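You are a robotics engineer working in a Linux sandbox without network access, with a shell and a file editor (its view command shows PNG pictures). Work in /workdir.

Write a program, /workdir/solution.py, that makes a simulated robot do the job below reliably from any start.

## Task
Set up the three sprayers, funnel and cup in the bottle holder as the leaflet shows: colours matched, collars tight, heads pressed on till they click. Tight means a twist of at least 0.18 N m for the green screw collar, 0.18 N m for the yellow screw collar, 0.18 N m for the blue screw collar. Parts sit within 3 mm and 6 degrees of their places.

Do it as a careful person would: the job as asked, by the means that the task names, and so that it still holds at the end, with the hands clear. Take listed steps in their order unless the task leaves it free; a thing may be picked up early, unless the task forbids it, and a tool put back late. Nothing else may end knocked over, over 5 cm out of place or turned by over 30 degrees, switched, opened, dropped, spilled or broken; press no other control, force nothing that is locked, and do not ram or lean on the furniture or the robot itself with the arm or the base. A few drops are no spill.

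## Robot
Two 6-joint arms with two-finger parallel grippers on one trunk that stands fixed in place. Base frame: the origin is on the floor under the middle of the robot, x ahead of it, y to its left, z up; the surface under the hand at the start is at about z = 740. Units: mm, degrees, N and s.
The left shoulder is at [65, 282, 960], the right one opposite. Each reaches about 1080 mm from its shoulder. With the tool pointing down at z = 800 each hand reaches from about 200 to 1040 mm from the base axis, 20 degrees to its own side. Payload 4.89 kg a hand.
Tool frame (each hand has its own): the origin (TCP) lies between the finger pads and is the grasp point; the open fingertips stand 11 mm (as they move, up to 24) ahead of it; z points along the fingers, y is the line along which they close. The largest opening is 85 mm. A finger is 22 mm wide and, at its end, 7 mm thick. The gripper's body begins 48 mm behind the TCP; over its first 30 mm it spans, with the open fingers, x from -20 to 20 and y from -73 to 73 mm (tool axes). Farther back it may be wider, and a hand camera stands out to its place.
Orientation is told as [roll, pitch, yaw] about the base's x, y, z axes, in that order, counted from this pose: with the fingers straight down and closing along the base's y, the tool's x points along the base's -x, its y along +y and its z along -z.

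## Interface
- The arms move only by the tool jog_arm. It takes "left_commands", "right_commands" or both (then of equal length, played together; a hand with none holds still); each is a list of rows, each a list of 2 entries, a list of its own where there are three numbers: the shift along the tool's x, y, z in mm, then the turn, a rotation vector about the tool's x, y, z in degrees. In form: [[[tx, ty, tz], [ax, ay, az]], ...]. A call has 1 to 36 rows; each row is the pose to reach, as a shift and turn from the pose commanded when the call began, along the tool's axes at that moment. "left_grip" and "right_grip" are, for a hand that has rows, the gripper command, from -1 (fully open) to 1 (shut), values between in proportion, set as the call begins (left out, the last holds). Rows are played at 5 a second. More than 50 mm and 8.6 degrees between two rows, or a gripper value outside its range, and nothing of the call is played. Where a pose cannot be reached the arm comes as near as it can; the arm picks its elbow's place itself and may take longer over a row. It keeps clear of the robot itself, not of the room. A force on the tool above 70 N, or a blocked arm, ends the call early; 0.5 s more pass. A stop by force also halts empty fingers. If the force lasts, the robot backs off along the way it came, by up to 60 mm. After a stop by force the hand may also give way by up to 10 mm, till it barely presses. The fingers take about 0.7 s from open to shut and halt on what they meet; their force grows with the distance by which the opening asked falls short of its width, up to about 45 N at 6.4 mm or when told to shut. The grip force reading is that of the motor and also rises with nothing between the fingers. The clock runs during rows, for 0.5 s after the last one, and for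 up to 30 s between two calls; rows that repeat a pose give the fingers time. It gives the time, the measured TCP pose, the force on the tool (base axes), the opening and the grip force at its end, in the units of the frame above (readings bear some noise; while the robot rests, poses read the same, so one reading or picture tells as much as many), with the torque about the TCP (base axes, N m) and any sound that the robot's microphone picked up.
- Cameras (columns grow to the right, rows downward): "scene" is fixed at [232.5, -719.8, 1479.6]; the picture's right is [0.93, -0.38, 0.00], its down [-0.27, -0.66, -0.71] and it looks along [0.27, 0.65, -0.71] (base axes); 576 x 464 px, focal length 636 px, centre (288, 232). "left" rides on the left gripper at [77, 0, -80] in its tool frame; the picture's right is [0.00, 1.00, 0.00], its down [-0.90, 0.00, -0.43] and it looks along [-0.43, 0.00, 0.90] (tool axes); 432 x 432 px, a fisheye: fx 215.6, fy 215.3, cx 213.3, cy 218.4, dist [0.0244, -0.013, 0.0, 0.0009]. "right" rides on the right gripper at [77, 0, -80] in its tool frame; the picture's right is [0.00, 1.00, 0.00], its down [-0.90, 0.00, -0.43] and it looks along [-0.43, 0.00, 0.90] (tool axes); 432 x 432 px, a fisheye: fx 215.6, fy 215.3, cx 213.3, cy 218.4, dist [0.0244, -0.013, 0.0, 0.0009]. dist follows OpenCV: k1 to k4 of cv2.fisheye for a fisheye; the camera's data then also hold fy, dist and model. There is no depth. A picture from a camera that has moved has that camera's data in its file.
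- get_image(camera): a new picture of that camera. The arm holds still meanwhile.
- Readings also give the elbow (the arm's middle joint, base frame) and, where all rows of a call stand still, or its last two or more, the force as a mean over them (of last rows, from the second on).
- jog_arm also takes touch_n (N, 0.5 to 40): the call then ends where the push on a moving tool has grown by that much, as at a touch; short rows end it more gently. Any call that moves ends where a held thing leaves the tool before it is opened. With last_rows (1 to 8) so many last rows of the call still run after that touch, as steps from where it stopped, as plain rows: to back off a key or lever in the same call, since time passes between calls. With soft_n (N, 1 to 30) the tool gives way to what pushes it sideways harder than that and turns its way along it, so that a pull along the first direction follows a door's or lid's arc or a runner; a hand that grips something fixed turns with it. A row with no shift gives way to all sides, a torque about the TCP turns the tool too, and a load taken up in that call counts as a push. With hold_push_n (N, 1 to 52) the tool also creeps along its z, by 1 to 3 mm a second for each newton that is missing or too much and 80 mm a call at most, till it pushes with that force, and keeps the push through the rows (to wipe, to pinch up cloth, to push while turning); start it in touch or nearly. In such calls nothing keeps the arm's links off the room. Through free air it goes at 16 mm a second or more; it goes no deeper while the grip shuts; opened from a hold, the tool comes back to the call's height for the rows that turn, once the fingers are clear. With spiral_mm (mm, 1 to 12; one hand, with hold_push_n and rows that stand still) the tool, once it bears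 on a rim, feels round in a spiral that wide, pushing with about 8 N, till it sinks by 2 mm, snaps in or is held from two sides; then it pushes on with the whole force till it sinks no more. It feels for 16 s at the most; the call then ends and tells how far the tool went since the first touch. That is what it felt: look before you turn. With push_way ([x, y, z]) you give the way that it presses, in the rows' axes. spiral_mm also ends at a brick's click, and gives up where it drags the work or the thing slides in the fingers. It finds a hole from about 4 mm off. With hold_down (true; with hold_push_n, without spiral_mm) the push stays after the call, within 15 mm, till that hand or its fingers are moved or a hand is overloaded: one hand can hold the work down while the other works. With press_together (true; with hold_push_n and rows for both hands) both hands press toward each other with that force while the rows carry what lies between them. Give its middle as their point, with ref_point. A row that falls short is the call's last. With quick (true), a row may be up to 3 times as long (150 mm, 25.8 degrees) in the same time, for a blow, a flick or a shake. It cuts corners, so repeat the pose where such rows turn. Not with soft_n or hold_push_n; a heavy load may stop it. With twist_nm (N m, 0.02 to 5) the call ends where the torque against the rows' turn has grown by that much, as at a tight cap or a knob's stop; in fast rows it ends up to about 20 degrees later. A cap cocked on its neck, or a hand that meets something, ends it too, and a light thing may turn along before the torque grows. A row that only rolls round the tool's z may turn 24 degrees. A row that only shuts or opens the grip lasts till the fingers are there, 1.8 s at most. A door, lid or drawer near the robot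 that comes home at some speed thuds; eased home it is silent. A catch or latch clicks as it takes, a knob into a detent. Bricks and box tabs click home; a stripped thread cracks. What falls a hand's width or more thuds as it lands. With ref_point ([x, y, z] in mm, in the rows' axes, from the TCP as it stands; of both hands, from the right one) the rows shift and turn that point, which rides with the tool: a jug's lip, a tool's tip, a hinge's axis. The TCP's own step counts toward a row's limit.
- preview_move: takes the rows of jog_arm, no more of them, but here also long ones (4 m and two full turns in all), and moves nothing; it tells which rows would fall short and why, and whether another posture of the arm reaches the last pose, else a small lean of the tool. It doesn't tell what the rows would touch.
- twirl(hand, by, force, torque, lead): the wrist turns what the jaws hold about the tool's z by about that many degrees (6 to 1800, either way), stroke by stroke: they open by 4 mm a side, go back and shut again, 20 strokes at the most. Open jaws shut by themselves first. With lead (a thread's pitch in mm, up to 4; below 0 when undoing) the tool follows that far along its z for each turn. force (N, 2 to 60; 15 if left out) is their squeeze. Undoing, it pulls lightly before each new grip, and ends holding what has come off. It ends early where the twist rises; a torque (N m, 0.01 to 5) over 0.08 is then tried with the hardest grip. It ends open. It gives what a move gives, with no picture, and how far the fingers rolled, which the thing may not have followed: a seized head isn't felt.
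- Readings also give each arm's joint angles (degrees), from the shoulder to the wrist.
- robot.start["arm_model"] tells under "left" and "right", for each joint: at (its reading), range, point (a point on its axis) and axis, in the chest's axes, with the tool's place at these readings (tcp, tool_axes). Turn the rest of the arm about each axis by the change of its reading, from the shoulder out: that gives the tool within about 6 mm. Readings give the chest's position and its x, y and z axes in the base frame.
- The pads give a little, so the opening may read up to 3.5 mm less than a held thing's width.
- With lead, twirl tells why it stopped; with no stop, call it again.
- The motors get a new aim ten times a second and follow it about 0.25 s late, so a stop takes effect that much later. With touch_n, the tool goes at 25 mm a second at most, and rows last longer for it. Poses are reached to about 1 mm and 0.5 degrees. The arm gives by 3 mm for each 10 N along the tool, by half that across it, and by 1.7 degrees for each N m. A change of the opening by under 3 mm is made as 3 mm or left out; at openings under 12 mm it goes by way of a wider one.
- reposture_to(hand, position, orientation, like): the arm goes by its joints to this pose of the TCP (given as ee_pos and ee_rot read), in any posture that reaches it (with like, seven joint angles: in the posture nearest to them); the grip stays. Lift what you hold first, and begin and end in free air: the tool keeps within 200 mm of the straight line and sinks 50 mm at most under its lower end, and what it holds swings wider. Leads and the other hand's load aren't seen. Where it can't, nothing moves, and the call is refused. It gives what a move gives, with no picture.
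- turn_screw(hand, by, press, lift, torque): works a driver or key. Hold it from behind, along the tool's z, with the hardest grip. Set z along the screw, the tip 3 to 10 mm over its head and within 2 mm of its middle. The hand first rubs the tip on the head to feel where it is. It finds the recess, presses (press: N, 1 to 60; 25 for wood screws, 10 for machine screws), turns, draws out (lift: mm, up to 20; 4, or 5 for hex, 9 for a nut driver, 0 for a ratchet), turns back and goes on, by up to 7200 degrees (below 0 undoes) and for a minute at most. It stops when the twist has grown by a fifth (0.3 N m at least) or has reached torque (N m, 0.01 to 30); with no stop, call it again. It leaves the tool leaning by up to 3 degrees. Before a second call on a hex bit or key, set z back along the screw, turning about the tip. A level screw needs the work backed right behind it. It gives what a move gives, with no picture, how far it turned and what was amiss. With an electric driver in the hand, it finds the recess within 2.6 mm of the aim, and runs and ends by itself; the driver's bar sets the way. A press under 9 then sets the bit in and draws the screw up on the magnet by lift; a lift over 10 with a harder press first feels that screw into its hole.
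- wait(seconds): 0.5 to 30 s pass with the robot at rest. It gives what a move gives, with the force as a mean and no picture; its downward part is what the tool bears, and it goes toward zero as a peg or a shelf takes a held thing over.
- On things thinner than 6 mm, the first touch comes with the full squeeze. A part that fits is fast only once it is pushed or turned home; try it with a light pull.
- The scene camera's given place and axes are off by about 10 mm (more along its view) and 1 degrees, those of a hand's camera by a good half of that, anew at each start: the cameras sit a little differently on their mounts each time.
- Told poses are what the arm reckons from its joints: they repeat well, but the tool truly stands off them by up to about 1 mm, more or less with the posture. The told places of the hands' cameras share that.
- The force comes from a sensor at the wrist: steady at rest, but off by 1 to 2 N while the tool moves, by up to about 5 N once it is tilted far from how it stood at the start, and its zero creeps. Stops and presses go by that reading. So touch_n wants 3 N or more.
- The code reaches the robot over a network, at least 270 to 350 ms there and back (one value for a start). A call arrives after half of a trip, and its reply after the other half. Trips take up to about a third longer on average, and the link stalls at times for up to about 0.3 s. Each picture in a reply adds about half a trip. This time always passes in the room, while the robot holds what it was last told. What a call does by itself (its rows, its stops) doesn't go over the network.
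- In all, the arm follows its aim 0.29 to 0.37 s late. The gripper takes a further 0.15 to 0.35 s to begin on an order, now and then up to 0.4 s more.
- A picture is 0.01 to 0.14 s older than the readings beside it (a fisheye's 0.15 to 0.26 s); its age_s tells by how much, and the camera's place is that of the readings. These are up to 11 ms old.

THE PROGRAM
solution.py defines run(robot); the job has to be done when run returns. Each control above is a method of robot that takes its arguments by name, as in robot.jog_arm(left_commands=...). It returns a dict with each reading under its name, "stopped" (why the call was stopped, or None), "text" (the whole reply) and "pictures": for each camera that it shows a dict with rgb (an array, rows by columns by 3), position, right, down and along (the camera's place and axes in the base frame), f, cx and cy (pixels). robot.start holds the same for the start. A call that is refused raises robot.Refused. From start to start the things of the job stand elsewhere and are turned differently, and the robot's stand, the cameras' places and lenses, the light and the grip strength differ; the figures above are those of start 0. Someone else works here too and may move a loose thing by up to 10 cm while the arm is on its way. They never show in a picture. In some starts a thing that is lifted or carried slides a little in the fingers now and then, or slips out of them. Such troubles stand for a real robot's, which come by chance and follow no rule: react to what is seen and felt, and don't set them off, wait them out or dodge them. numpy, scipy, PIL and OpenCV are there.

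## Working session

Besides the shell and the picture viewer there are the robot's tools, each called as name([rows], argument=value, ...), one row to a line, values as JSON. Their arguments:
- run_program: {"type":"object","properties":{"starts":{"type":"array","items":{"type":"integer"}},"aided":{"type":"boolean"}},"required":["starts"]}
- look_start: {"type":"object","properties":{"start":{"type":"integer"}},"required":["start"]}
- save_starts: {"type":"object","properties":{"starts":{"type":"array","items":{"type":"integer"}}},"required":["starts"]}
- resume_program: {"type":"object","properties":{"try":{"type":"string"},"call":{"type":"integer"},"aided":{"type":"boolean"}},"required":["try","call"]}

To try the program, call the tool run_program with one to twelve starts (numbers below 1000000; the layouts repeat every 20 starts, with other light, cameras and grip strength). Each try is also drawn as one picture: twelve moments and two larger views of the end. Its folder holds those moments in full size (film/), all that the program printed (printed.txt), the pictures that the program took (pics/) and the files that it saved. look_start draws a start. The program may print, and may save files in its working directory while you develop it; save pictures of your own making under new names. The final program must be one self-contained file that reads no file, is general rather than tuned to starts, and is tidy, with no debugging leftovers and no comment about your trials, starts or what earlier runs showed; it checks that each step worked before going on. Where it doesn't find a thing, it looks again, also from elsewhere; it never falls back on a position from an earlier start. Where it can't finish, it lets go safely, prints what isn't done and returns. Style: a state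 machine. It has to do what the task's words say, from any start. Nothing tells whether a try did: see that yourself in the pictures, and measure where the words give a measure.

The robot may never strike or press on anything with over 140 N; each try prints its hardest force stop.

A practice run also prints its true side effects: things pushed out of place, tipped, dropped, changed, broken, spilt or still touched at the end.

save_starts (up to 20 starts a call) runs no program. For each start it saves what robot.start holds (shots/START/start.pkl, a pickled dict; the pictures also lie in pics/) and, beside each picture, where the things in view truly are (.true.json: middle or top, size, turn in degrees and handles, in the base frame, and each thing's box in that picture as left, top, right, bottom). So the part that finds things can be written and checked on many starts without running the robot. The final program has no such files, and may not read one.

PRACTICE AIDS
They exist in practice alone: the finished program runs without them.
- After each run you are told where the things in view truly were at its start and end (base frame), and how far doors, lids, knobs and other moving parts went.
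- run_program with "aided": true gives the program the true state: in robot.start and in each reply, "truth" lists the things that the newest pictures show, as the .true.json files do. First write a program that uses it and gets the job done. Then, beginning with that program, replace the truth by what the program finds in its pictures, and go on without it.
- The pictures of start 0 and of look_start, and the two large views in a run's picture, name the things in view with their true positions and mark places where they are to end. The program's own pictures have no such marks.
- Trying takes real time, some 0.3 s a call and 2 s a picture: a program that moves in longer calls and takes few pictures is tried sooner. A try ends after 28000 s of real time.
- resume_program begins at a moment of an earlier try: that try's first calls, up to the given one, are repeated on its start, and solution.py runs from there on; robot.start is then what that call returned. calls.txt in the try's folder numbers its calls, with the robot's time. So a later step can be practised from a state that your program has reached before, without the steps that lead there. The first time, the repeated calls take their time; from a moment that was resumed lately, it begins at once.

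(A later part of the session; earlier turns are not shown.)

```bash
cd /workdir && cat dev/src/40_world.py dev/src/50_arms.py
```

```text
# ---------------------------------------------------------------- what is known of the table

FOUND = 0.45


@dataclass(eq=False)
class Part(Thing):
    kind: Kind = None
    colour: int = None
    done: bool = False
    tries: int = 0
    rolled: float = 0.0  # how far a collar has been screwed on, in degrees
    clicked: bool = False  # whether a head has snapped on
    doubts: tuple = ()  # places where it was expected and then not seen

    @property
    def spot(self):
        """Its place in the holder, from above."""
        return {FUNNELS: FUNNEL_HOLE, CUPS: CUP_HOLE}.get(self.kind) or POCKETS[self.colour]


def make_parts():
    def coloured(kind, shape_of):
        return [Part(f"{name} {kind.name}", shape_of(colour), sides=kind.sides, kind=kind, colour=colour)
                for colour, name in COLOUR_NAMES.items()]

    return ([Part("funnel", FUNNEL, kind=FUNNELS), Part("cup", CUP, kind=CUPS)] + coloured(BOTTLES, bottle_shape)
            + coloured(RINGS, ring_shape) + coloured(TUBES, lambda colour: TUBE) + coloured(COLLARS, collar_shape)
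            + coloured(HEADS, head_shape))


def spins(sides, height=0.0, step=15.0):
    """The upright poses, at this height, in which a thing with so many like sides looks different."""
    return [frame(height * Z, turn(yaw * Z)) for yaw in (np.arange(0, 360 / sides, step) if sides else [0])]


def resting(shape, rotation, height=0.0):
    """The pose with this rotation whose middle is over the origin and whose lowest point is at this height."""
    middle = rotation @ shape.centre
    return frame((-middle[0], -middle[1], height - (shape.points @ rotation[2]).min()), rotation)


def tumbles(part, height):
    """Poses in which a part that has fallen may lie or lean."""
    if part.sides == 1:
        tilts = [turn(roll * X) @ turn(nod * Y) for roll in (30, 60, 90, 120, 180, 240, 270, 300, 330) for nod in (-15, 15)]
        tilts += [turn(vector) for vector in part.kind.lying]
    else:
        tilts = [turn(part.kind.lying[0])] + [turn(angle * Y) for angle in (20, 45, 65, 110, 135, 180)]
    step = 7.5 if part.shape.radius > 55 else 15.0
    return [resting(part.shape, spin[:3, :3] @ tilt, height) for tilt in tilts for spin in spins(1, step=step)]


def upright(pose, limit=8.0):
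    return angle_between(pose[:3, 2], Z) < limit


def nearest_views(views, point, count):
    return sorted((view for view in views if view.shows(point)), key=lambda view: np.linalg.norm(view.eye - point))[:count]


class World:
    def __init__(self):
        self.holder = Thing("holder", HOLDER, sides=1)
        self.rack = Thing("tube rack", RACK, sides=2)
        self.stands = [self.rack, Thing("head stand", STAND, sides=2), Thing("funnel block", BLOCK, sides=4)]
        self.parts = make_parts()
        self.pegs, self.leaflets, self.clutter = [], [], None

    def things(self, *left_out):
        return [thing for thing in [self.holder] + self.stands + self.pegs + self.parts + self.leaflets
                if not thing.missing and thing not in left_out]

    def part(self, kind, colour):
        return next(part for part in self.parts if part.kind is kind and part.colour == colour)

    def seat(self, part):
        """The part's pose in the holder."""
        return self.holder.pose @ frame((*part.spot, part.kind.seat), turn(NOZZLE_HEADING * Z))

    def open_seats(self, part):
        """The places in the holder that this part may have got into."""
        return [self.seat(other) for other in self.parts if other.kind is part.kind and not other.done and part.tries]

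    def seated(self, part):
        """Whether the part is in its place, within 3 mm and 5 degrees; a collar may be screwed down from there."""
        seat = self.seat(part)
        across, up = np.linalg.norm((part.pose - seat)[:2, 3]), (part.pose - seat)[2, 3]
        off = wrap(heading(part.pose[:3, 0]) - heading(seat[:3, 0]), 360 / part.sides) if part.sides else 0
        lowest = TIGHT_COLLAR - part.kind.seat - 3 if part.kind is COLLARS else -3
        return across < 3 and lowest < up < 3 and abs(off) < 5 and upright(part.pose, 5)

    def blocker(self, part):
        """The stray part that takes up this part's place, if there is one."""
        points = apply(self.seat(part), part.shape.skin)
        return next((other for other in self.parts
                     if other is not part and not other.done and not other.missing and other.gap(points, 1) < 0), None)

    def ahead(self, part):
        """The world as it will be if this part is the last of its step to go in."""
        step = next(index for index, kinds in enumerate(LEAFLET_STEPS) if part.kind in kinds)
        world = copy.copy(self)
        world.parts = [replace(other, pose=self.seat(other))
                       if other is not part and any(other.kind in kinds for kinds in LEAFLET_STEPS[:step + 1]) else other
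                       for other in self.parts]
        return world

    def sight_seat(self, part, view):
        """The middle of the part's place, going by where this view shows the thing that takes it."""
        if part.kind in (FUNNELS, CUPS, BOTTLES):
            base, spot = self.holder, part.spot
        else:
            base, spot = self.part(COLLARS if part.kind is HEADS else BOTTLES, part.colour), (0, 0)
        pose, _ = fit_pose(base.shape, base.pose, [view], (0.5, 0.5, 0.01, 0.01, 0.01, 0.05), (4, 2, 2), self.things(base))
        return np.append(apply(pose, (*spot, 0))[:2], TABLE + part.kind.seat)

    def support(self, point):
        """The height over the table of what would bear a thing that stands at this point."""
        local = apply(invert(self.holder.pose), point)[:2]
        if min(np.linalg.norm(local - spot) for spot in [*POCKETS.values(), CUP_HOLE, FUNNEL_HOLE]) < 14:
            return POCKET_FLOOR
        tops = [thing.shape.points[:, 2].max() for thing in [self.holder] + self.stands[1:]
                if not thing.missing and thing.gap(np.array([[*point[:2], TABLE + 5]]), 1) < 0]
        return max(tops, default=0.0)

    def standing_guesses(self, thing, volume):
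        """Upright poses that are worth a closer look."""
        if thing in self.stands:
            return volume.candidates(thing.shape, spins(thing.sides, step=7.5), 3)
        seats = self.open_seats(thing)
        if thing.kind is TUBES:
            return seats + [self.rack.pose @ frame(slot) for slot in RACK_SLOTS if not self.rack.missing]
        if thing.kind is HEADS:
            poses = volume.candidates(thing.shape, [spin @ ON_PEG for spin in spins(1)], 3)
            return seats + poses + [turned(pose, 180 * Z, apply(pose, 7 * X)) for pose in poses]
        sign = CUP.only_marks([DARK]) if thing.kind is CUPS else thing.shape
        poses = volume.candidates(sign, spins(thing.sides) + spins(thing.sides, HOLDER_TOP), 6)
        return seats + [frame((*pose[:2, 3], TABLE + self.support(pose[:3, 3]))) @ spin
                        for pose in poses for spin in spins(thing.sides, step=30)]

    def measure(self, thing, guess, views, loose, free=False):
        """The thing's pose near a guess, and how well it suits the views.

        loose is how far off the guess may be (mm); its height and lean are trusted unless free is set.
        """
        middle = apply(guess, thing.shape.centre)
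        views = nearest_views(views, middle, 4)
        if not views:
            return guess, 0.0
        height, lean = (loose, 2 * loose) if free else (0.05 if len(views) < 3 else 0.3, 0.02)
        spread = (loose, loose, height, lean, lean, 2 * loose if thing.sides or not upright(guess) else 0.01)
        reach = np.clip(1.2 * loose * views[0].focal[0] / np.linalg.norm(views[0].eye - middle), 2, 10).round()
        others = self.things(thing)
        pose, found = fit_pose(thing.shape, guess, views, spread, (reach, reach // 2 + 1, 2, 2), others, frame(middle))
        return pose, agreement(found) * ramp(colour_match(thing.shape, pose, views, others), 0.2, 0.65)

    def vacant(self, thing, pose, leeway=2.5):
        """Whether the thing can be there without reaching deeper than leeway into a known one."""
        points, open_things = apply(pose, thing.shape.core), [self.holder] + self.pegs
        if thing in self.parts and upright(pose, 30):
            open_things += self.stands + [part for part in self.parts if part.done and thing.kind in (RINGS, TUBES, COLLARS)]
        return all(np.mean(other.shape.gap(apply(invert(other.pose), points)) < -leeway) < 0.05
                   for other in self.things(thing, *open_things) if other.gap(points, 1) < 1)

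    def standing_matches(self, thing, views, volume):
        return [self.measure(thing, guess, views, 7) for guess in self.standing_guesses(thing, volume)
                if self.vacant(thing, guess, 6)]

    def fallen_matches(self, part, views, volume):
        """Fits of a part that may lie in any way; one that leans has to fit clearly better than one that lies flat."""
        guesses = volume.candidates(part.shape, tumbles(part, 0) + tumbles(part, HOLDER_TOP)[::2], 4, 24 * (1 + part.sides % 4))
        guesses += [seat @ spin for seat in self.open_seats(part) for share in (0.5, 1)
                    for spin in spins(part.sides, share * part.kind.depth)]
        fits = sorted((self.measure(part, guess, views, 7) for guess in guesses if self.vacant(part, guess, 6)),
                      key=lambda fit: -fit[1])[:10]
        leaning = [self.measure(part, self.measure(part, pose, views, 6, True)[0], views, 3, True) for pose, _ in fits]
        return [(pose, score - 0.12 * sum(np.linalg.norm(apply(pose, part.shape.centre) - doubt) < 15 for doubt in part.doubts))
                for pose, score in fits + [(pose, score - 0.07) for pose, score in leaning]]

    def take_stock(self, views, low=WORK_LOW, high=WORK_HIGH, fallen=None):
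        """Searches this piece of the table for what is missing; returns each thing's best match, found or not.

        All are taken to stand upright, but for the part that is named as fallen.
        """
        volume, best = ColourVolume(views, np.maximum(low, WORK_LOW), np.minimum(high, WORK_HIGH)), {}
        for group in (self.stands, self.parts):
            matches = []
            for thing in (thing for thing in group if thing.missing):
                fits = self.standing_matches(thing, views, volume)
                if thing is fallen and max((score for _, score in fits), default=0) < 0.75:
                    fits += self.fallen_matches(thing, views, volume)
                matches += [(score, pose, thing) for pose, score in fits]
            for score, pose, thing in sorted(matches, key=lambda match: -match[0]):
                if thing not in best and self.vacant(thing, pose):
                    best[thing] = pose, score
                    if score > FOUND or score > 0.3 and group is self.stands:
                        free = thing is fallen and thing.kind is HEADS
                        thing.pose, thing.missing = self.measure(thing, pose, views, 3, free)[0], False
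        self.note_pegs()
        return best

    def note_pegs(self):
        """Each head that stands at the height of the pegs tells where one of them is."""
        for head in self.parts:
            if head.kind is HEADS and not head.missing and upright(head.pose) and abs(head.pose[2, 3] - TABLE - PEG_HEIGHT) < 3:
                foot = np.append(head.pose[:2, 3], TABLE)
                self.pegs = [peg for peg in self.pegs if np.linalg.norm(peg.pose[:3, 3] - foot) > 40]
                self.pegs.append(Thing("peg", PEG, frame(foot), missing=False))

    def recheck(self, things, views):
        """Marks as missing those things that the views should show well and do not."""
        for thing in things:
            near = [] if thing.missing else [view for view in nearest_views(views, thing.middle, 4)
                                            if np.linalg.norm(view.eye - thing.middle) < 400]
            seen = sum(len(find_edges(view, thing.shape, thing.pose, 2, self.things(thing)).points) for view in near)
            if len(near) > 1 and seen > 80 and self.measure(thing, thing.pose, near, 3)[1] < 0.25:
                thing.missing, thing.done = True, False

    def map_clutter(self, views):
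        """Finds the leaflet behind the holder and those of the neighbours, then whatever else is in the way."""
        for sideways in (np.arange(-50, 51, 25), np.arange(450, 701, 25), -np.arange(450, 701, 25)):
            guesses = [self.holder.pose @ frame((x, y, 0)) for x in range(130, 210, 15) for y in sideways]
            near = sorted(views, key=lambda view: np.linalg.norm(view.eye - guesses[len(guesses) // 2][:3, 3]))[:8]
            fits = [fit_pose(SHEET, guess, near, (20, 20, 0.01, 0.01, 0.01, 3), (10, 6, 3, 2), self.things())
                    for guess in guesses]
            pose, found = max(fits, key=lambda fit: agreement(fit[1]))
            if agreement(found) > 0.25:
                self.leaflets.append(Thing("leaflet", LEAFLET, pose, missing=False))
        self.clutter = Clutter(views, self.things())

    def touches(self, points, *left_out):
        """Whether the points meet the table or a known thing."""
        return min([points[:, 2].min() - TABLE] + [thing.gap(points, 1) for thing in self.things(*left_out)]) < 0.6

    def crowding(self, points, room, *left_out):
        """0 if the points keep this much room from everything, more if not, and inf if they are in a known thing."""
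        gaps = np.array([points[:, 2].min() - TABLE] + [thing.gap(points, room) for thing in self.things(*left_out)])
        if gaps.min() < 0.6:
            return np.inf
        if self.clutter is not None:
            gaps = np.append(gaps, self.clutter.gap(points, room + 4) - 4)
        return float(3 * np.sum(np.clip(1 - gaps / room, 0, 3) ** 3))

    def handy(self, point, part, arms):
        """Whether one of the arms reaches both this point and the part's place."""
        return any(arm.reaches(point) and arm.reaches(self.seat(part)[:3, 3]) for arm in arms)

    def free_spots(self, part, arms):
        """A few handy places on the table, in front of the holder, that have the most room around them."""
        def room(spot):
            points = np.array([spot + 10 * Z, spot + 100 * Z])
            return min([self.clutter.gap(points, 130)] + [thing.gap(points, 130) for thing in self.things(part)])

        cells = [cell for cell in table_grid(np.arange(410, 680, 20), np.arange(-300, 301, 20)).reshape(-1, 3)
                 if self.handy(cell, part, arms)]
        spots = []
        for cell in sorted(cells, key=lambda cell: 0.05 * np.linalg.norm(cell - part.middle) - room(cell)):
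            if len(spots) < 4 and all(np.linalg.norm(cell - spot) > 90 for spot in spots):
                spots.append(cell)
        return spots


# ---------------------------------------------------------------- arms

DOWN = np.diag([-1.0, 1.0, -1.0])
WIDEST = 85.3
JOINT_HOUSING = 68 * unit(np.array([corner for corner in itertools.product((-1, 0, 1), repeat=3) if any(corner)]))


def tool_pose(position, yaw):
    """The pose of a tool that points straight down."""
    return frame(position, turn(yaw * Z) @ DOWN)


def lookout(point, yaw, distance, pitch):
    """The tool pose from which the camera has this point well in view."""
    rotation = turn(yaw * Z) @ turn(pitch * Y) @ DOWN
    return frame(point - rotation @ (CAMERA_MOUNT[:3, 3] + distance * np.array([-0.3, 0, 0.954])), rotation)


def distance_between(a, b):
    """How far two poses are apart, in mm and in degrees."""
    move = invert(a) @ b
    return np.array([np.linalg.norm(move[:3, 3]), np.linalg.norm(turn_vector(move[:3, :3]))])


class Arm:
    """One arm with its gripper and camera; keeps track of the pose that was last commanded."""

    def __init__(self, robot, side):
        self.robot, self.side, self.camera = robot, side, Camera()
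        self.sign = 1 if side == "left" else -1
        self.shoulder = np.array([60.0, 420.0 * self.sign, 960.0])
        self.rest = tool_pose((450, 450 * self.sign, 1100), 0)
        self.reply = robot.start
        self.aim = self.pose

    def read(self, name):
        return np.array(self.reply[f"{self.side}_{name}"], float)

    @property
    def pose(self):
        rotation = Rotation.from_euler("xyz", self.read("ee_rot"), degrees=True).as_matrix()
        return frame(self.read("ee_pos"), rotation @ DOWN)

    @property
    def opening(self):
        return float(self.read("opening"))

    def at(self, pose):
        return bool(np.all(distance_between(pose, self.pose) < (4, 2)))

    def wrist(self, position, axis):
        """For a tool at this position and along this axis: the way its last link points, and the two joints before it."""
        offset = position - 242 * axis - self.shoulder
        out = np.arctan2(offset[1], offset[0]) + self.sign * np.arcsin(134 / max(np.hypot(*offset[:2]), 134))
        side = np.array([-np.sin(out), np.cos(out), 0])
        link = unit(np.cross(axis, side))
        joint = self.shoulder + offset - 100 * link
        return link, joint, joint + 127 * self.sign * side

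    def roll(self, pose):
        """The angle of the last joint, from the middle of its range."""
        return -heading(-self.wrist(pose[:3, 3], pose[:3, 2])[0] @ pose[:3, :3] * (1, -1, 1))

    def strain(self, pose):
        """How awkward the pose is for this arm: near 0 if easy, inf if out of reach."""
        forearm = self.wrist(pose[:3, 3], pose[:3, 2])[2] - self.shoulder
        stretch, roll = np.linalg.norm(forearm), self.roll(pose)
        if stretch > 808 or np.hypot(*forearm[:2]) < 150 or forearm[0] < 40 or abs(roll) > 165:
            return np.inf
        return (0.1 * (roll / 150) ** 2 + 0.3 * ramp(abs(roll), 145, 165) + 0.3 * ramp(stretch, 700, 808)
                + 0.3 * ramp(-self.sign * pose[1, 3], -100, 400))

    def reaches(self, point):
        """Whether the hand can come straight down on this point."""
        return np.isfinite(self.strain(tool_pose(point + 140 * Z, 0)))

    def body(self, pose, opening):
        """Points on the hand and wrist."""
        _, inner, outer = self.wrist(pose[:3, 3], pose[:3, 2])
        return np.vstack([apply(pose, hand_shape(int(opening)).skin)]
                         + [centre + JOINT_HOUSING for centre in (inner, (inner + outer) / 2, outer)])

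    def between(self, start, goal, share):
        """A pose on the way from start to goal, along which the last joint turns evenly within its range."""
        position, axis = ((1 - share) * start[:3, column] + share * goal[:3, column] for column in (3, 2))
        axis, roll = unit(axis), (1 - share) * self.roll(start) + share * self.roll(goal)
        x = -turn(-roll * axis) @ self.wrist(position, axis)[0]
        return frame(position, np.column_stack([x, np.cross(axis, x), axis]))

    def jog(self, poses, opening=None, **options):
        """Plays one call of rows; True if the tool got to the last one."""
        moves = [invert(self.aim) @ pose for pose in poses]
        rows = {f"{self.side}_commands": [[move[:3, 3].tolist(), turn_vector(move[:3, :3]).tolist()] for move in moves]}
        if opening is not None:
            rows[f"{self.side}_grip"] = float(np.clip(1 - 2 * opening / WIDEST, -1, 1))
        self.reply = self.robot.jog_arm(**rows, **options)
        arrived = not self.reply["stopped"] and self.at(poses[-1])
        if not arrived or "hold_push_n" in options:
            self.aim = self.pose
        else:
            free = not options and np.linalg.norm(moves[-1][:3, 3]) > 15
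            self.aim = blend(poses[-1], self.pose, 0.6 * free)
        return arrived

    def go(self, *goals, step=40.0, opening=None, **options):
        """Moves through the goals in straight lines; True if the tool got to the last one."""
        poses = []
        for start, goal in zip((self.aim,) + goals, goals):
            count = int(max(distance_between(start, goal) / (step, 6.5))) + 1
            poses += [blend(start, goal, k / count) for k in range(1, count + 1)]
        calls = np.array_split(np.array(poses), -(-len(poses) // 26))
        return all(self.jog(rows, opening, **options) for rows in calls)

    def grip(self, opening):
        self.jog([self.aim] * 2, opening)

    def push_down(self, force, **options):
        """Bears down with this force where the tool stands."""
        self.jog([self.aim] * 5, hold_push_n=force, push_way=(-self.aim[2, :3]).tolist(), **options)

    def twirl(self, by, **options):
        self.reply = self.robot.twirl(hand=self.side, by=by, **options)
        self.aim = self.pose

    def look(self):
        picture = self.robot.get_image(camera=self.side)["pictures"][self.side]
        return View(picture, self.camera, self.opening)
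```

```bash
cd /workdir && cat dev/src/60_plan.py
```

```text
# ---------------------------------------------------------------- choosing grasps and routes

HOVER, STEEPEST = 65.0, 56.0
AWKWARD, DETOUR = 2.5, 4.0  # the cost of a move that is better avoided, and that of setting a part down on the way


@dataclass
class Place:
    """Somewhere to put a part."""
    poses: np.ndarray  # any of these will do
    cost: float = 0.0
    depth: float = 0.0  # how far the part goes in
    final: bool = False


@dataclass
class Plan:
    """How a part is to be moved."""
    cost: float
    arm: Arm = None
    hold: Hold = None
    grasp: np.ndarray = None  # the tool's pose in the part's frame
    start: np.ndarray = None
    goal: np.ndarray = None
    place: Place = None

    @property
    def opening(self):
        return min(self.hold.width + self.hold.room, WIDEST)


def likenesses(part, pose):
    """The poses in which the part looks as it does in this one."""
    if not part.sides and not upright(pose) and not upright(pose @ frame(rotation=DOWN)):
        pose = pose @ frame(rotation=turn(heading(pose[2, :3]) * Z))
    return np.array([pose @ spin for spin in spins(1, step=360 / part.sides if part.sides else 15.0)])


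def final_place(world, part):
    return Place(likenesses(part, world.seat(part)), 0.0, part.kind.depth, True)


def places_between(world, arms, part):
    """Where the part can be stood up, or at least laid down in the open, to be taken anew."""
    def around(rotation, yaws):
        return np.array([frame(spot) @ resting(part.shape, turn(yaw * Z) @ rotation) for spot in spots for yaw in yaws])

    spots = world.free_spots(part, arms)
    places = [Place(around(turn(side) @ spin[:3, :3], (135, 180, 225) if part.sides != 1 else range(0, 360, 45)), 2 * DETOUR)
              for side in part.kind.lying for spin in spins(1, step=360 if part.sides == 1 else 180)]
    if part.kind.stands:
        places.append(Place(around(np.eye(3), range(0, 360, 15)), DETOUR))
    pegs = [peg.pose @ spin for peg in world.pegs if world.handy(peg.middle, part, arms) for spin in spins(1, PEG_HEIGHT)
            if not world.touches(apply(peg.pose @ spin, part.shape.skin), part, peg)] if part.kind is HEADS else []
    return places + [Place(np.array(pegs), DETOUR, 12.0)] * bool(pegs)


def grasp_on(part, hold, pitch, poses):
    """The tool's pose on a part, so deep that its fingertips just clear what the part rests on in each of the poses.

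    Returns the pose and how poor the grip is, or None if the pads would not cover the hold.
    """
    rotation = turn(hold.azimuth * Z) @ turn(pitch * Y) @ DOWN
    across, depth = (grid.ravel() for grid in np.meshgrid(np.arange(-7, 8), np.arange(hold.depth, 2.4, -0.5)))
    fits = np.ones(len(depth), bool)
    for pose in poses:
        up = pose[2, :3] @ rotation
        room = hold.depth if upright(pose) else pose[2, :3] @ hold.middle - (part.shape.points @ pose[2, :3]).min() - 1.2
        fits &= 11 * abs(up[0]) - across * up[0] - depth * up[2] + (hold.width / 2 + 7) * abs(up[1]) <= room + 0.3
    if not fits.any():
        return None
    flaws = np.where(fits, (hold.depth - depth + 1.2 * np.abs(across)) / 12, np.inf)
    best = flaws.argmin()
    tool = frame(hold.middle + rotation @ (across[best], 0, depth[best] - finger_reach(hold.width)), rotation)
    clear = hand_shape(int(hold.width) + 4).gap(apply(invert(tool), part.shape.skin)).min() > 0
    return (tool, flaws[best]) if clear else None


def leans(poses, rotation):
    """For each pose of a part: how far from straight down a tool with this rotation on it points (inf if unfit)."""
    tools = poses[:, 2, :3] @ rotation
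    angles = np.degrees(np.arccos(np.clip(-tools[:, 2], -1, 1)))
    return np.where((angles < STEEPEST) & (np.abs(tools[:, 1]) < 0.6), angles, np.inf)


def easiest(world, part, plan, poses, limit):
    """Of these poses of the part, the one to which the hand comes down most easily, and what that costs."""
    arm, best = plan.arm, (limit, None)
    costs = [lean / 30 + (max(arm.strain(pose @ plan.grasp), arm.strain(shifted(pose @ plan.grasp, 110 * Z)))
                          if lean / 30 < limit else np.inf) for pose, lean in zip(poses, leans(poses, plan.grasp[:3, :3]))]
    for index in np.argsort(costs):
        if costs[index] >= best[0]:
            break
        body = arm.body(poses[index] @ plan.grasp, plan.opening)
        if not world.touches(body, part):
            cost = costs[index] + world.crowding(np.vstack([body + up * Z for up in (9, 25, 45, 75, 110)]), 10, part)
            best = min(best, (cost, poses[index]), key=lambda choice: choice[0])
    return best if best[1] is not None else (np.inf, None)


def complete(world, part, plan, starts, limit):
    """Gives the plan its easiest start and goal and adds their cost, or inf if that comes to more than limit."""
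    taking, plan.start = easiest(world, part, plan, starts, limit - plan.cost)
    plan.cost += taking
    if np.isfinite(taking):
        putting, plan.goal = easiest(world, part, plan, plan.place.poses, limit - plan.cost)
        plan.cost += putting
    return plan


def plan_move(world, arms, part, places):
    """The cheapest way to take the part to one of the places; the tool leans only where it has to."""
    starts, options = likenesses(part, part.pose), []
    for place, (rank, hold), pitch in itertools.product(places, enumerate(part.kind.holds), range(-174, 181, 6)):
        rotation = turn(hold.azimuth * Z) @ turn(pitch * Y) @ DOWN
        ends = [(angles.min(), poses[angles.argmin()]) for poses in (starts, place.poses) for angles in [leans(poses, rotation)]]
        if np.isfinite(ends[0][0] + ends[1][0]) and (made := grasp_on(part, hold, pitch, [pose for _, pose in ends])):
            cost = place.cost + made[1] + 1.0 * (hold.middle != part.kind.holds[0].middle) + abs(ends[0][0] - ends[1][0]) / 100
            options += [(cost + (ends[0][0] + ends[1][0]) / 30, Plan(cost, arm, hold, made[0], place=place)) for arm in arms]
    best = Plan(np.inf)
    for least, plan in sorted(options, key=lambda option: option[0]):
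        if least >= best.cost:
            break
        best = min(best, complete(world, part, plan, starts, best.cost), key=lambda plan: plan.cost)
    return best


def pinch(part, tips):
    """The hold that fingertips at this pose in the part's frame would get, or None if it would not last."""
    pad = apply(tips, box(np.arange(-9, 10, 3), (0,), np.arange(-14, 1, 2)))
    left, right = (100 - part.shape.cast(pad + 100 * way, np.tile(-way, (len(pad), 1)))[0] for way in (tips[:3, 1], -tips[:3, 1]))
    width = left.max() + right.max()
    firm = (left + right > width - 0.8).reshape(7, 8)[1:-1, :-1]
    if 5 < width < WIDEST - 6 and firm.any():
        return Hold(tuple(apply(tips, (0, (left.max() - right.max()) / 2, -3))), width, 3.0, room=6.0)


def plan_rescue(world, arms, part):
    """Any pinch by which a part that lies in a tight spot can be lifted out, to be laid down in the open as it is."""
    place = Place(np.array([frame(spot) @ resting(part.shape, turn(yaw * Z) @ part.pose[:3, :3])
                            for spot in world.free_spots(part, arms) for yaw in range(0, 360, 30)]), 3 * DETOUR)
    middles = part.shape.core[np.unique(np.round(part.shape.core / 14), axis=0, return_index=True)[1]]
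    best = Plan(np.inf)
    for roll, pitch in sorted(itertools.product((0, -12, 12, -24, 24), (0, -20, 20, -40, 40)), key=np.linalg.norm):
        for middle, yaw in itertools.product(middles, range(0, 360, 15)):
            rotation = part.pose[:3, :3].T @ turn(yaw * Z) @ turn(roll * X) @ turn(pitch * Y) @ DOWN
            if hold := pinch(part, frame(middle + 3 * rotation[:, 2], rotation)):
                grasp = frame(hold.middle + (hold.depth - finger_reach(hold.width)) * rotation[:, 2], rotation)
                if hand_shape(int(hold.width + hold.room)).gap(apply(invert(grasp), part.shape.skin)).min() > 0:
                    for arm in arms:
                        plan = Plan(place.cost + np.linalg.norm(hold.middle - part.shape.centre) / 30, arm, hold, grasp, place=place)
                        best = min(best, complete(world, part, plan, part.pose[None], best.cost), key=lambda plan: plan.cost)
        if np.isfinite(best.cost):
            break
    return best


def plan_next(world, arms, due):
    """Of the parts that are due, the one to move next, and how; or another one that has to get out of the way first."""
    def direct(world, part):
        return plan_move(world, arms, part, [final_place(world, part)])

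    def aside(part):
        plan = plan_move(world, arms, part, places_between(world, arms, part))
        return plan if np.isfinite(plan.cost) else plan_rescue(world, arms, part)

    for part in world.parts if due[0].kind is BOTTLES else ():
        if part.kind in (RINGS, COLLARS) and not part.tries and direct(world.ahead(part), part).cost > AWKWARD:
            if np.isfinite((plan := aside(part)).cost):
                return part, plan
    plans = {}
    for part in due:
        if (blocker := world.blocker(part)) is None:
            plans[part] = direct(world, part)
            if plans[part].cost > DETOUR:
                plans[part] = min(plans[part], aside(part), key=lambda plan: plan.cost)
        elif blocker not in due or world.blocker(blocker) is not None:
            plans[blocker] = aside(blocker)
    if all(np.isinf(plan.cost) for plan in plans.values()):
        plans.update({other: aside(other) for other in world.parts if not other.done and other not in plans
                      and any(np.linalg.norm(other.middle - part.middle) < 110 for part in plans)})
    return min(plans.items(), key=lambda item: item[1].cost - 10 * (not upright(item[0].pose)))


def plan_route(world, arm, goal, load=None, held=None):
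    """Waypoints up, across and down to the goal; a load goes no higher than it takes to pass everything with room to spare."""
    ends, best = [arm.aim, goal if load is None else shifted(goal, 20 * Z)], (np.inf, [])
    count = int(max(np.linalg.norm((goal - arm.aim)[:3, 3]) / 24, abs(arm.roll(goal) - arm.roll(arm.aim)) / 6,
                    distance_between(arm.aim, goal)[1] / 6)) + 2
    lowest = max(min(pose[2, 3] for pose in ends), TABLE + 170 if load is None else 0)
    for level in np.arange(lowest, max(lowest, 1100) + 1, 15):
        start, end = (shifted(pose, max(level - pose[2, 3], 0) * Z) for pose in ends)
        way = [arm.between(start, end, share) for share in np.linspace(0, 1, count)]
        swept = [arm.body(pose, arm.opening)[::2] for pose in way]
        swept += [apply(pose @ held, load.shape.skin) for pose in way if load is not None]
        crowding = world.crowding(np.vstack(swept), 22, load)
        cost = min(crowding, 1e4 - level) + level / 300 + 1e4 * sum(np.isinf(arm.strain(pose)) for pose in way)
        best = min(best, (cost, way), key=lambda route: route[0])
        if crowding == 0:
            break
    return best[1] + [goal]
```

```bash
cd /workdir && cat dev/src/70_job.py
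```

```text
# ---------------------------------------------------------------- the job

class State(Enum):
    SURVEY = auto()
    CHOOSE = auto()
    SEARCH = auto()
    APPROACH = auto()
    GRIP = auto()
    CARRY = auto()
    ALIGN = auto()
    INSERT = auto()
    PRESS = auto()
    RELEASE = auto()
    CHECK = auto()
    TIGHTEN = auto()
    INSPECT = auto()
    LEAVE = auto()
    DONE = auto()


class GiveUp(Exception):
    """The job cannot be finished."""


SURVEY_HEIGHT = 1035.0
SURVEY_SPOTS = [(480, 330), (650, 330), (810, 330), (810, 110), (650, 110), (480, 110)]
HOLDER_LOOKS = [(-85, 280, 0), (0, 260, 0), (85, 280, 0), (0, 300, -20), (0, 280, 15)]
MOST_TRIES = 12


class Job:
    """The state machine: each state is a method that does one step, checks it and names the next state."""

    def __init__(self, robot):
        self.robot, self.world = robot, World()
        self.arms = [Arm(robot, "left"), Arm(robot, "right")]
        self.part = self.plan = None
        self.held = None  # the held part's pose in the tool's frame
        self.sighted = self.tracing = None  # that pose and the part's outline, as the camera made them out
        self.pushes = 0

    def step(self, state):
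        try:
            return getattr(self, state.name.lower())()
        except (GiveUp, self.robot.Refused) as reason:
            print(f"Stopping: {reason}")
            return State.DONE if state is State.LEAVE else State.LEAVE

    # -- moving and looking

    def use(self, arm):
        """Makes this the working arm; the other one gets out of the way."""
        for other in self.arms:
            if other is not arm and not other.at(other.rest) and not any(self.travel(other, other.rest) for _ in range(2)):
                raise GiveUp(f"the {other.side} arm cannot get out of the way")
        self.arm = arm

    def travel(self, arm, goal, opening=None):
        load = None if self.held is None else self.part
        way = plan_route(self.world, arm, goal, load, self.held)
        return arm.go(*way, step=40 if load is None else 25, opening=opening)

    def look_from(self, pose):
        self.travel(self.arm, pose)
        return self.arm.look()

    def look_around(self, point):
        """Pictures of a point from all the sides that an arm can get to."""
        def lookouts(arm):
            poses = [next((pose for distance, pitch in ((280, -15), (280, 0), (340, -10), (340, 10), (420, 0))
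                           for pose in [lookout(point, yaw, distance, pitch)] if np.isfinite(arm.strain(pose))
                           and self.world.crowding(arm.body(pose, WIDEST), 20) == 0), None) for yaw in (-120, -45, 45, 120)]
            return sorted((pose for pose in poses if pose is not None), key=arm.roll)

        self.use(max(self.arms, key=lambda arm: len(lookouts(arm)) + 0.5 * (arm is self.arm)))
        return [self.look_from(pose) for pose in lookouts(self.arm)]

    # -- the held part

    def holding(self):
        return -4.5 < self.arm.opening - self.plan.hold.width < 3

    def left_to_go(self):
        """How far the held part is above its goal."""
        return (self.arm.pose @ self.held - self.plan.goal)[2, 3]

    def over_goal(self, height):
        return shifted(self.plan.goal, height * Z) @ invert(self.held)

    def fit_held(self, outline, view, guess, spread):
        """The held part's pose in the tool's frame, and how many edge points bear it out.

        Between the pads the part can only slide, mostly downwards, and pivot; spread tells how far (mm, degrees).
        """
        pads = view.tool @ frame(apply(self.held, self.plan.hold.middle), swing(Z, unit(view.tool[2, :3] * (1, 0, 1))))
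        spreads = np.maximum(np.array([0.25, 0, 1, 0, 1.5, 0]) * spread, 0.2)
        pose, (edges,) = fit_pose(outline, view.tool @ guess, [view], spreads, (4, 3, 2, 2), about=pads)
        return invert(view.tool) @ pose, edges.support()

    def trace_held(self, view):
        self.sighted = self.fit_held(self.part.shape, view, self.held, 1)[0]
        self.tracing = Tracing(view, self.part.shape, view.tool @ self.sighted)

    def follow_slide(self, view):
        """Finds out whether the part has slid in the fingers since it was last seen, and allows for that."""
        middle, down = apply(self.sighted, self.plan.hold.middle), -view.tool[2, :3] * (1, 0, 1)
        still = self.fit_held(self.tracing, view, self.sighted, 0)[1]
        pose, moved = max((self.fit_held(self.tracing, view, shifted(turned(self.sighted, angle * Y, middle), slide * down), 2)
                           for slide in (0, 4, 8, 12) for angle in (0, -6, 6, -12, 12, -20, 20)), key=lambda fit: fit[1])
        slid = moved - still > max(15, 0.12 * len(self.tracing.points))
        if slid:
            print(f"The {self.part.name} has slid in the fingers.")
            self.held, self.sighted = pose @ invert(self.sighted) @ self.held, pose
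        self.part.pose = view.tool @ self.held
        return slid

    def let_go(self):
        """Opens the fingers where they are and lifts them clear."""
        self.held = None
        self.arm.grip(self.plan.opening)
        self.arm.go(shifted(self.arm.aim, HOVER * Z), step=20)

    def lost(self):
        print(f"The {self.part.name} is not in the fingers.")
        self.part.pose, self.part.missing = self.arm.pose @ self.held, True
        self.let_go()
        return State.CHOOSE

    # -- states

    def survey(self):
        """Pictures the table, finds the holder, checks the cameras against it and takes stock."""
        world, views = self.world, []
        for arm in self.arms:
            self.use(arm)
            views += [self.look_from(tool_pose((x, y * arm.sign, SURVEY_HEIGHT), 0)) for x, y in SURVEY_SPOTS]
            learn_table_tint(arm.camera, views)
        volume = ColourVolume(views, (400, -350), (950, 350))
        for guess in volume.candidates(HOLDER.only_marks(HUES), spins(1, step=10), 2):
            top, close = apply(guess, HOLDER_TOP * Z), []
            for arm in reversed(self.arms):
                self.use(arm)
                arm.camera.correction = frame()
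                poses = [lookout(top, *look) for look in HOLDER_LOOKS]
                close += [self.look_from(pose) for pose in poses if np.isfinite(arm.strain(pose))]
            pose, score = fit_cameras(close + nearest_views(views, top, 4), guess)
            if score > FOUND:
                world.holder.pose, world.holder.missing = pose, False
                for arm in self.arms:
                    arm.camera.margin = 2.0
                world.take_stock(views + close)
                if any(thing.missing for thing in world.stands + world.parts):
                    world.take_stock(views + close)  # it is known by now what hides what
                world.map_clutter(views + close)
                return State.CHOOSE
        raise GiveUp("the holder was not found")

    def choose(self):
        """Takes the leaflet's first unfinished step, and in it the part that is easiest to get at."""
        world = self.world
        self.part = next((part for part in world.parts if part.missing), None)
        if self.part is not None:
            return State.SEARCH
        due = next((due for kinds in LEAFLET_STEPS
                    if (due := [part for part in world.parts if part.kind in kinds and not part.done])), None)
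        if due is None:
            return State.INSPECT
        for self.part in due:
            if self.part.kind is not HEADS and self.part.tries and world.seated(self.part):
                self.part.done = self.part.kind is not COLLARS
                return State.CHOOSE if self.part.done else State.TIGHTEN
        self.part, self.plan = plan_next(world, self.arms, due)
        self.part.tries += 1
        if np.isinf(self.plan.cost) or self.part.tries > MOST_TRIES:
            raise GiveUp(f"the {self.part.name} cannot be brought to its place")
        self.part.pose = self.plan.start
        return State.APPROACH

    def search(self):
        """Looks for a missing part where it was last seen, then wherever something like it showed, then everywhere."""
        world, part = self.world, self.part
        last, fallen = (world.holder.middle, None) if part.pose is None else (part.middle, part)
        spots = sorted(table_grid((380, 610, 840), (-390, -130, 130, 390)).reshape(-1, 3),
                       key=lambda spot: np.linalg.norm(spot - last))
        spots, seen = [last] * (part.pose is not None) + spots, []
        while spots:
            spot = np.append(spots.pop(0)[:2], TABLE + 20)
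            seen.append(spot[:2])
            views = self.look_around(spot)
            world.recheck(world.stands + [other for other in world.parts if not other.done], views)
            pose, score = world.take_stock(views, spot[:2] - 230, spot[:2] + 230, fallen).get(part, (None, 0))
            if score > 0.25 and np.linalg.norm(seen - (middle := apply(pose, part.shape.centre))[:2], axis=1).min() > 70:
                part.missing = True
                spots.insert(0, middle)
            if not part.missing:
                return State.CHOOSE
        raise GiveUp(f"the {part.name} was not found")

    def approach(self):
        """Hovers over the part and looks where exactly it is now."""
        part, plan = self.part, self.plan
        self.use(plan.arm)
        if not self.travel(self.arm, shifted(part.pose @ plan.grasp, HOVER * Z), plan.opening):
            return State.CHOOSE
        pose, score = self.world.measure(part, part.pose, [self.arm.look()], 4)
        if score < 0.35:
            print(f"The {part.name} is no longer where it was.")
            part.missing, part.doubts = True, part.doubts + (part.middle,)
            return State.CHOOSE
        moved, part.pose = distance_between(part.pose, pose), pose
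        return State.GRIP if np.all(moved < (6, 10)) else State.CHOOSE

    def grip(self):
        part, plan, arm = self.part, self.plan, self.arm
        tool = part.pose @ plan.grasp
        if not arm.go(shifted(tool, (HOVER - 15) * Z), tool, step=5, touch_n=6) and not arm.at(tool):
            print(f"The hand met something on its way to the {part.name}.")
            arm.go(shifted(tool, HOVER * Z), step=20)
            part.missing = True
            return State.CHOOSE
        arm.grip(0)
        miss = invert(tool) @ arm.pose
        self.held = invert(plan.grasp @ frame(miss[:3, 3] * (1, 0, 1), turn(turn_vector(miss[:3, :3]) * Y)))
        if not self.holding():
            return self.lost()
        self.trace_held(arm.look())
        self.pushes = 0
        on_its_stem = part.kind is HEADS and plan.place.final and np.all(distance_between(part.pose, plan.goal) < (7, 12))
        return State.PRESS if on_its_stem else State.CARRY

    def carry(self):
        """Lifts the part and takes it over its goal; if the way is barred it tries again from higher up."""
        arm = self.arm
        self.part.rolled, self.part.clicked = 0.0, False
        for _ in range(3):
            arrived = (arm.go(shifted(arm.aim, 30 * Z), step=12)
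                       and self.travel(arm, self.over_goal(self.plan.place.depth + 14)))
            if not self.holding():
                return self.lost()
            if arrived:
                break
        return State.ALIGN

    def align(self):
        """Sees how the part sits in the fingers and where exactly it has to go."""
        view = self.arm.look()
        self.follow_slide(view)
        if self.plan.place.final:
            self.plan.goal = frame(self.world.sight_seat(self.part, view), self.plan.goal[:3, :3])
        return State.INSERT

    def insert(self):
        """Lowers the part by touch, and feels for the opening if it stands on the rim."""
        part, place, arm = self.part, self.plan.place, self.arm
        self.pushes += 1
        arm.go(self.over_goal(place.depth + 8), self.over_goal(-8), step=4, touch_n=6)
        if place.depth and self.holding() and self.left_to_go() > part.kind.slack:
            arm.push_down(9, spiral_mm=5)
        if not self.holding():
            return self.lost()
        if place.depth and self.left_to_go() > part.kind.slack and self.pushes < 3:
            arm.go(shifted(arm.aim, (place.depth + 14 - self.left_to_go()) * Z), step=10)
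            return State.ALIGN if self.holding() else self.lost()
        return State.PRESS if part.kind is HEADS and place.final else State.RELEASE

    def press(self):
        """Sets a head straight on its stem and presses it on till it clicks."""
        part, arm = self.part, self.arm
        if self.follow_slide(arm.look()) and self.pushes < 3:
            arm.go(shifted(arm.aim, 20 * Z), step=10)
            return State.ALIGN if self.holding() else self.lost()
        arm.go(frame((arm.aim @ self.held)[:3, 3], self.plan.goal[:3, :3]) @ invert(self.held), step=2)
        for force in (20, 32):
            arm.go(shifted(arm.aim, -24 * Z), step=2, touch_n=force)
            part.done = part.clicked = part.clicked or "snap" in arm.reply["text"] or "click" in arm.reply["text"]
            if part.done:
                break
        return State.RELEASE

    def release(self):
        self.part.pose = self.arm.pose @ self.held
        self.let_go()
        return State.CHECK

    def check(self):
        """Looks whether the part has stayed where it was put; if in doubt it is looked for from all sides."""
        part = self.part
        felt = (part.pose - self.plan.goal)[2, 3]
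        part.pose, score = self.world.measure(part, self.plan.goal, [self.arm.look()], 2)
        if not part.done:
            part.missing = score < FOUND or not -7 < felt < 3 or not upright(part.pose) or (
                self.plan.place.final and (part.kind is HEADS or not self.world.seated(part)))
        return State.CHOOSE

    def tighten(self):
        """Screws a collar down till its twist is well over what counts as tight."""
        part = self.part
        part.tries += 1
        hold = COLLARS.holds[0]
        plans = [Plan(0, arm, hold, grasp_on(part, hold, 0, [frame()])[0]) for arm in self.arms]
        for plan in plans:
            plan.cost, plan.start = easiest(self.world, part, plan, likenesses(part, frame(part.pose[:3, 3])), np.inf)
        self.plan = plan = min(plans, key=lambda plan: plan.cost + 0.3 * (plan.arm is not self.arm))
        if np.isinf(plan.cost) or part.tries > MOST_TRIES:
            raise GiveUp(f"the {part.name} cannot be tightened")
        self.use(plan.arm)
        arm, tool = plan.arm, plan.start @ plan.grasp
        if not (self.travel(arm, shifted(tool, 35 * Z), plan.opening) and arm.go(tool, step=5, touch_n=6)):
            part.missing = True
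        else:
            arm.twirl(1400, force=15, torque=COLLAR_TWIST, lead=THREAD_LEAD)
            part.rolled += arm.reply["fingers rolled"]
            firm = "rose to the torque" in (arm.reply["stopped"] or "")
            part.done = firm and part.rolled > FEWEST_DEGREES
            if part.done:
                part.pose = shifted(part.pose, (TABLE + TIGHT_COLLAR - part.pose[2, 3]) * Z)
            elif firm:
                print(f"The {part.name} has jammed on its thread.")
                arm.twirl(-part.rolled - 120, force=30, lead=-THREAD_LEAD)
                part.rolled, part.missing = 0.0, True
        self.let_go()
        part.pose = self.world.measure(part, part.pose, [arm.look()], 2)[0]
        return State.CHOOSE

    def inspect(self):
        """Looks the whole set over once more; a head that leans is taken in hand again."""
        world = self.world
        views = self.look_around(world.holder.middle + 60 * Z)
        world.recheck(world.parts, views)
        for head in (part for part in world.parts if part.kind is HEADS and part.done):
            head.pose = world.measure(head, world.measure(head, head.pose, views, 3, True)[0], views, 2, True)[0]
            head.done = distance_between(head.pose, world.seat(head))[1] < (3.5 if head.tries < 4 else 6)
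        return State.LEAVE if all(part.done for part in world.parts) else State.CHOOSE

    def leave(self):
        """Sets down what may still be held, takes both hands clear and reports."""
        undone = [part.name for part in self.world.parts if not part.done]
        print("Not done: " + ", ".join(undone) if undone else "The sprayer set is complete.")
        if self.held is not None:
            self.arm.go(shifted(self.arm.aim, (TABLE - self.arm.aim[2, 3]) * Z), step=5, touch_n=5)
            self.let_go()
        self.use(None)
        return State.DONE


def run(robot):
    job, state = Job(robot), State.SURVEY
    while state is not State.DONE:
        state = job.step(state)
```

```bash
cd /workdir && cat dev/build.sh dev/trace.py dev/drop1.py dev/ed.py && bash dev/build.sh final && wc -l solution.py && python -m pyflakes solution.py 2>&1 | head; ls
```

```text
#!/bin/bash
# build.sh [trace|final] [extra files]
cd /workdir; cat dev/src/*.py > dev/lib.py
if [ "$1" = trace ]; then shift; cat dev/lib.py dev/trace.py "$@" > solution.py; fi
if [ "$1" = final ]; then cp dev/lib.py solution.py; fi


# ---- development only: logs calls, states and the errors against the truth
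import pickle, time, re as _re
np.set_printoptions(precision=1,suppress=True,linewidth=200)
LOG=open('log.txt','w'); _print=print
def print(*a,**k):
    _print(*a,**k)
    if not k: _print('   PRINT',*a,file=LOG)
def log(*a): print(*a,file=LOG,flush=True)
def ps(T): return np.round(T[:3,3],1),np.round(turn_vector(T[:3,:3]),1)
def tname(p): return {'funnel':'small red funnel','cup':'dosing cup'}.get(p.name,'dip tube' if getattr(p,'kind',None) is TUBES else p.name)
class Spy:
    def __init__(s,r): s.r=r; s.start=r.start; s.Refused=r.Refused; s.n=0; s.truth=r.start.get('truth'); s.pics=[]; s.job=None
    def __getattr__(s,name):
        f=getattr(s.r,name)
        def g(**k):
            r=f(**k); s.n+=1
            if r.get('truth'): s.truth=r['truth']
            if name=='get_image':
                h=k['camera']; a=[a for a in s.job.arms if a.side==h][0]
                s.pics.append(dict(n=s.n,side=h,picture=r['pictures'][h],opening=a.opening,truth=r.get('truth'),state=s.state,part=getattr(s.job.part,'name',None),held=s.job.held))
                log('   #%d picture %d'%(s.n,len(s.pics)-1),h)
            elif name!='preview_move':
                h=k.get('hand') or ('left' if 'left_commands' in k else 'right')
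                o={a:b for a,b in k.items() if 'commands' not in a and a not in('hand','push_way')}
                extra=[l for l in r['text'].split('\n') if l.strip() and 'joints allow' not in l and not l.startswith(('left_','right_','chest','time','truth'))]
                log('   #%d'%s.n,name,h,len(k.get(h+'_commands',[])),o,'t',r['time'],r[h+'_ee_pos'],r[h+'_ee_rot'],'F',r[h+'_contact_force'],'T',r[h+'_torque'],'op',r[h+'_opening'],' | '.join(extra)[:420])
            return r
        return g
def true_of(spy,p):
    c=[t for t in spy.truth or [] if t['name']==tname(p)]
    if not c or p.pose is None: return None
    return min(c,key=lambda t:np.linalg.norm(np.array(t['centre'])-p.middle))
def run(robot):
    spy=Spy(robot); job=Job(spy); spy.job=job; state=State.SURVEY; t0=time.process_time()
    if 'prepare' in globals(): state=prepare(job,spy) or state
    try:
        while state is not State.DONE:
            spy.state=state.name; log(state.name,getattr(job.part,'name',''),'cpu %.0f'%(time.process_time()-t0))
            was=state; n=len(spy.pics); state=job.step(state)
            p=job.part
            if was is State.CHOOSE and state is State.APPROACH:
                log('   plan',p.name,round(job.plan.cost,2),job.plan.arm.side,'pick',(p.pose@job.plan.grasp)[:3,3],'hold',np.round(job.plan.hold.middle),round(job.plan.hold.width),'leans',[round(angle_between((T@job.plan.grasp)[:3,2],-Z)) for T in (p.pose,job.plan.goal)],'place',job.plan.place.cost,job.plan.goal[:3,3],'tilt',round(angle_between(p.pose[:3,2],Z)))
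            if p is not None and len(spy.pics)>n:
                t=true_of(spy,p)
                if t: log('   believed',p.name,p.middle,'tilt %.0f'%angle_between(p.pose[:3,2],Z),'MISSING'*bool(p.missing),'truth',t['centre'],t.get('foot_top_z'),'yaw',t.get('yaw'),'tilt',t.get('tilt'))
            if state is State.CHOOSE:
                pickle.dump(dict(n=spy.n,cams={a.side:(a.camera.correction,a.camera.table_tint) for a in job.arms},
                    things={t.name:(t.pose,t.missing,getattr(t,'done',None)) for t in [job.world.holder]+job.world.stands+job.world.parts},leaflets=[l.pose for l in job.world.leaflets],pegs=[l.pose for l in job.world.pegs]),open('state%03d.pkl'%spy.n,'wb'))
    finally:
        pickle.dump(spy.pics,open('pics.pkl','wb'))

# ---- practice only: opens the fingers on the way, so that recovery from a fall can be practised
DROP_CHANCE={FUNNELS:.15,CUPS:.15,BOTTLES:.1,RINGS:.35,TUBES:.35,COLLARS:.35,HEADS:.45}
SEED=2
def prepare(job,spy):
    rng=np.random.default_rng(SEED+int(spy.start['left_ee_pos'][0]*10)); carry=job.carry; dropped=set()
    def dropping():
        arm,part=job.arm,job.part
        if part in dropped or part.tries>1 or rng.random()>DROP_CHANCE[part.kind]: return carry()
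        dropped.add(part)
        arm.go(shifted(arm.aim,30*Z),step=12)
        goals=plan_route(job.world,arm,job.over_goal(job.plan.place.depth+14),part,job.held); poses=[]
        for a,b in zip([arm.aim]+goals,goals):
            n=int(max(distance_between(a,b)/(25,6.5)))+1; poses+=[blend(a,b,k/n) for k in range(1,n+1)]
        k=int(rng.uniform(0.45,1)*(len(poses)-2)) if rng.random()<.6 else len(poses); poses.append(shifted(poses[-1],(*rng.normal(0,2,2),0)))
        if k: arm.go(*poses[:k],step=26)
        if job.holding(): arm.go(*poses[k:k+5],step=26,opening=min(job.plan.hold.width+8,85))
        log('DROPPED',part.name,'%d/%d'%(k,len(poses)),(arm.pose@job.held)[:3,3])
        return job.lost()
    job.carry=dropping
    for name in ('choose','search','tighten'):
        def guarded(f=getattr(job,name)):
            try: return f()
            except GiveUp as e:
                print('GAVE UP',e); p=job.part; order=[k for ks in LEAFLET_STEPS for k in ks]
                job.world.parts=[q for q in job.world.parts if not(q is p or p.colour is not None and q.colour==p.colour and order.index(q.kind)>order.index(p.kind))]
                return State.CHOOSE
        setattr(job,name,guarded)
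def sub(f,a,b,n=1):
    f='/workdir/dev/src/'+f if '/' not in f else f
    s=open(f).read(); assert s.count(a)>=1,(f,a); assert n==0 or s.count(a)==1,('many',f,a); open(f,'w').write(s.replace(a,b))
def between(f,a,b,new):
    f='/workdir/dev/src/'+f
    s=open(f).read(); i=s.index(a); j=s.index(b,i) if b else len(s); open(f,'w').write(s[:i]+new+s[j:])
1698 solution.py
python3.13: No module named pyflakes
dev
pics
runs
shots
solution.py
start0
v
```

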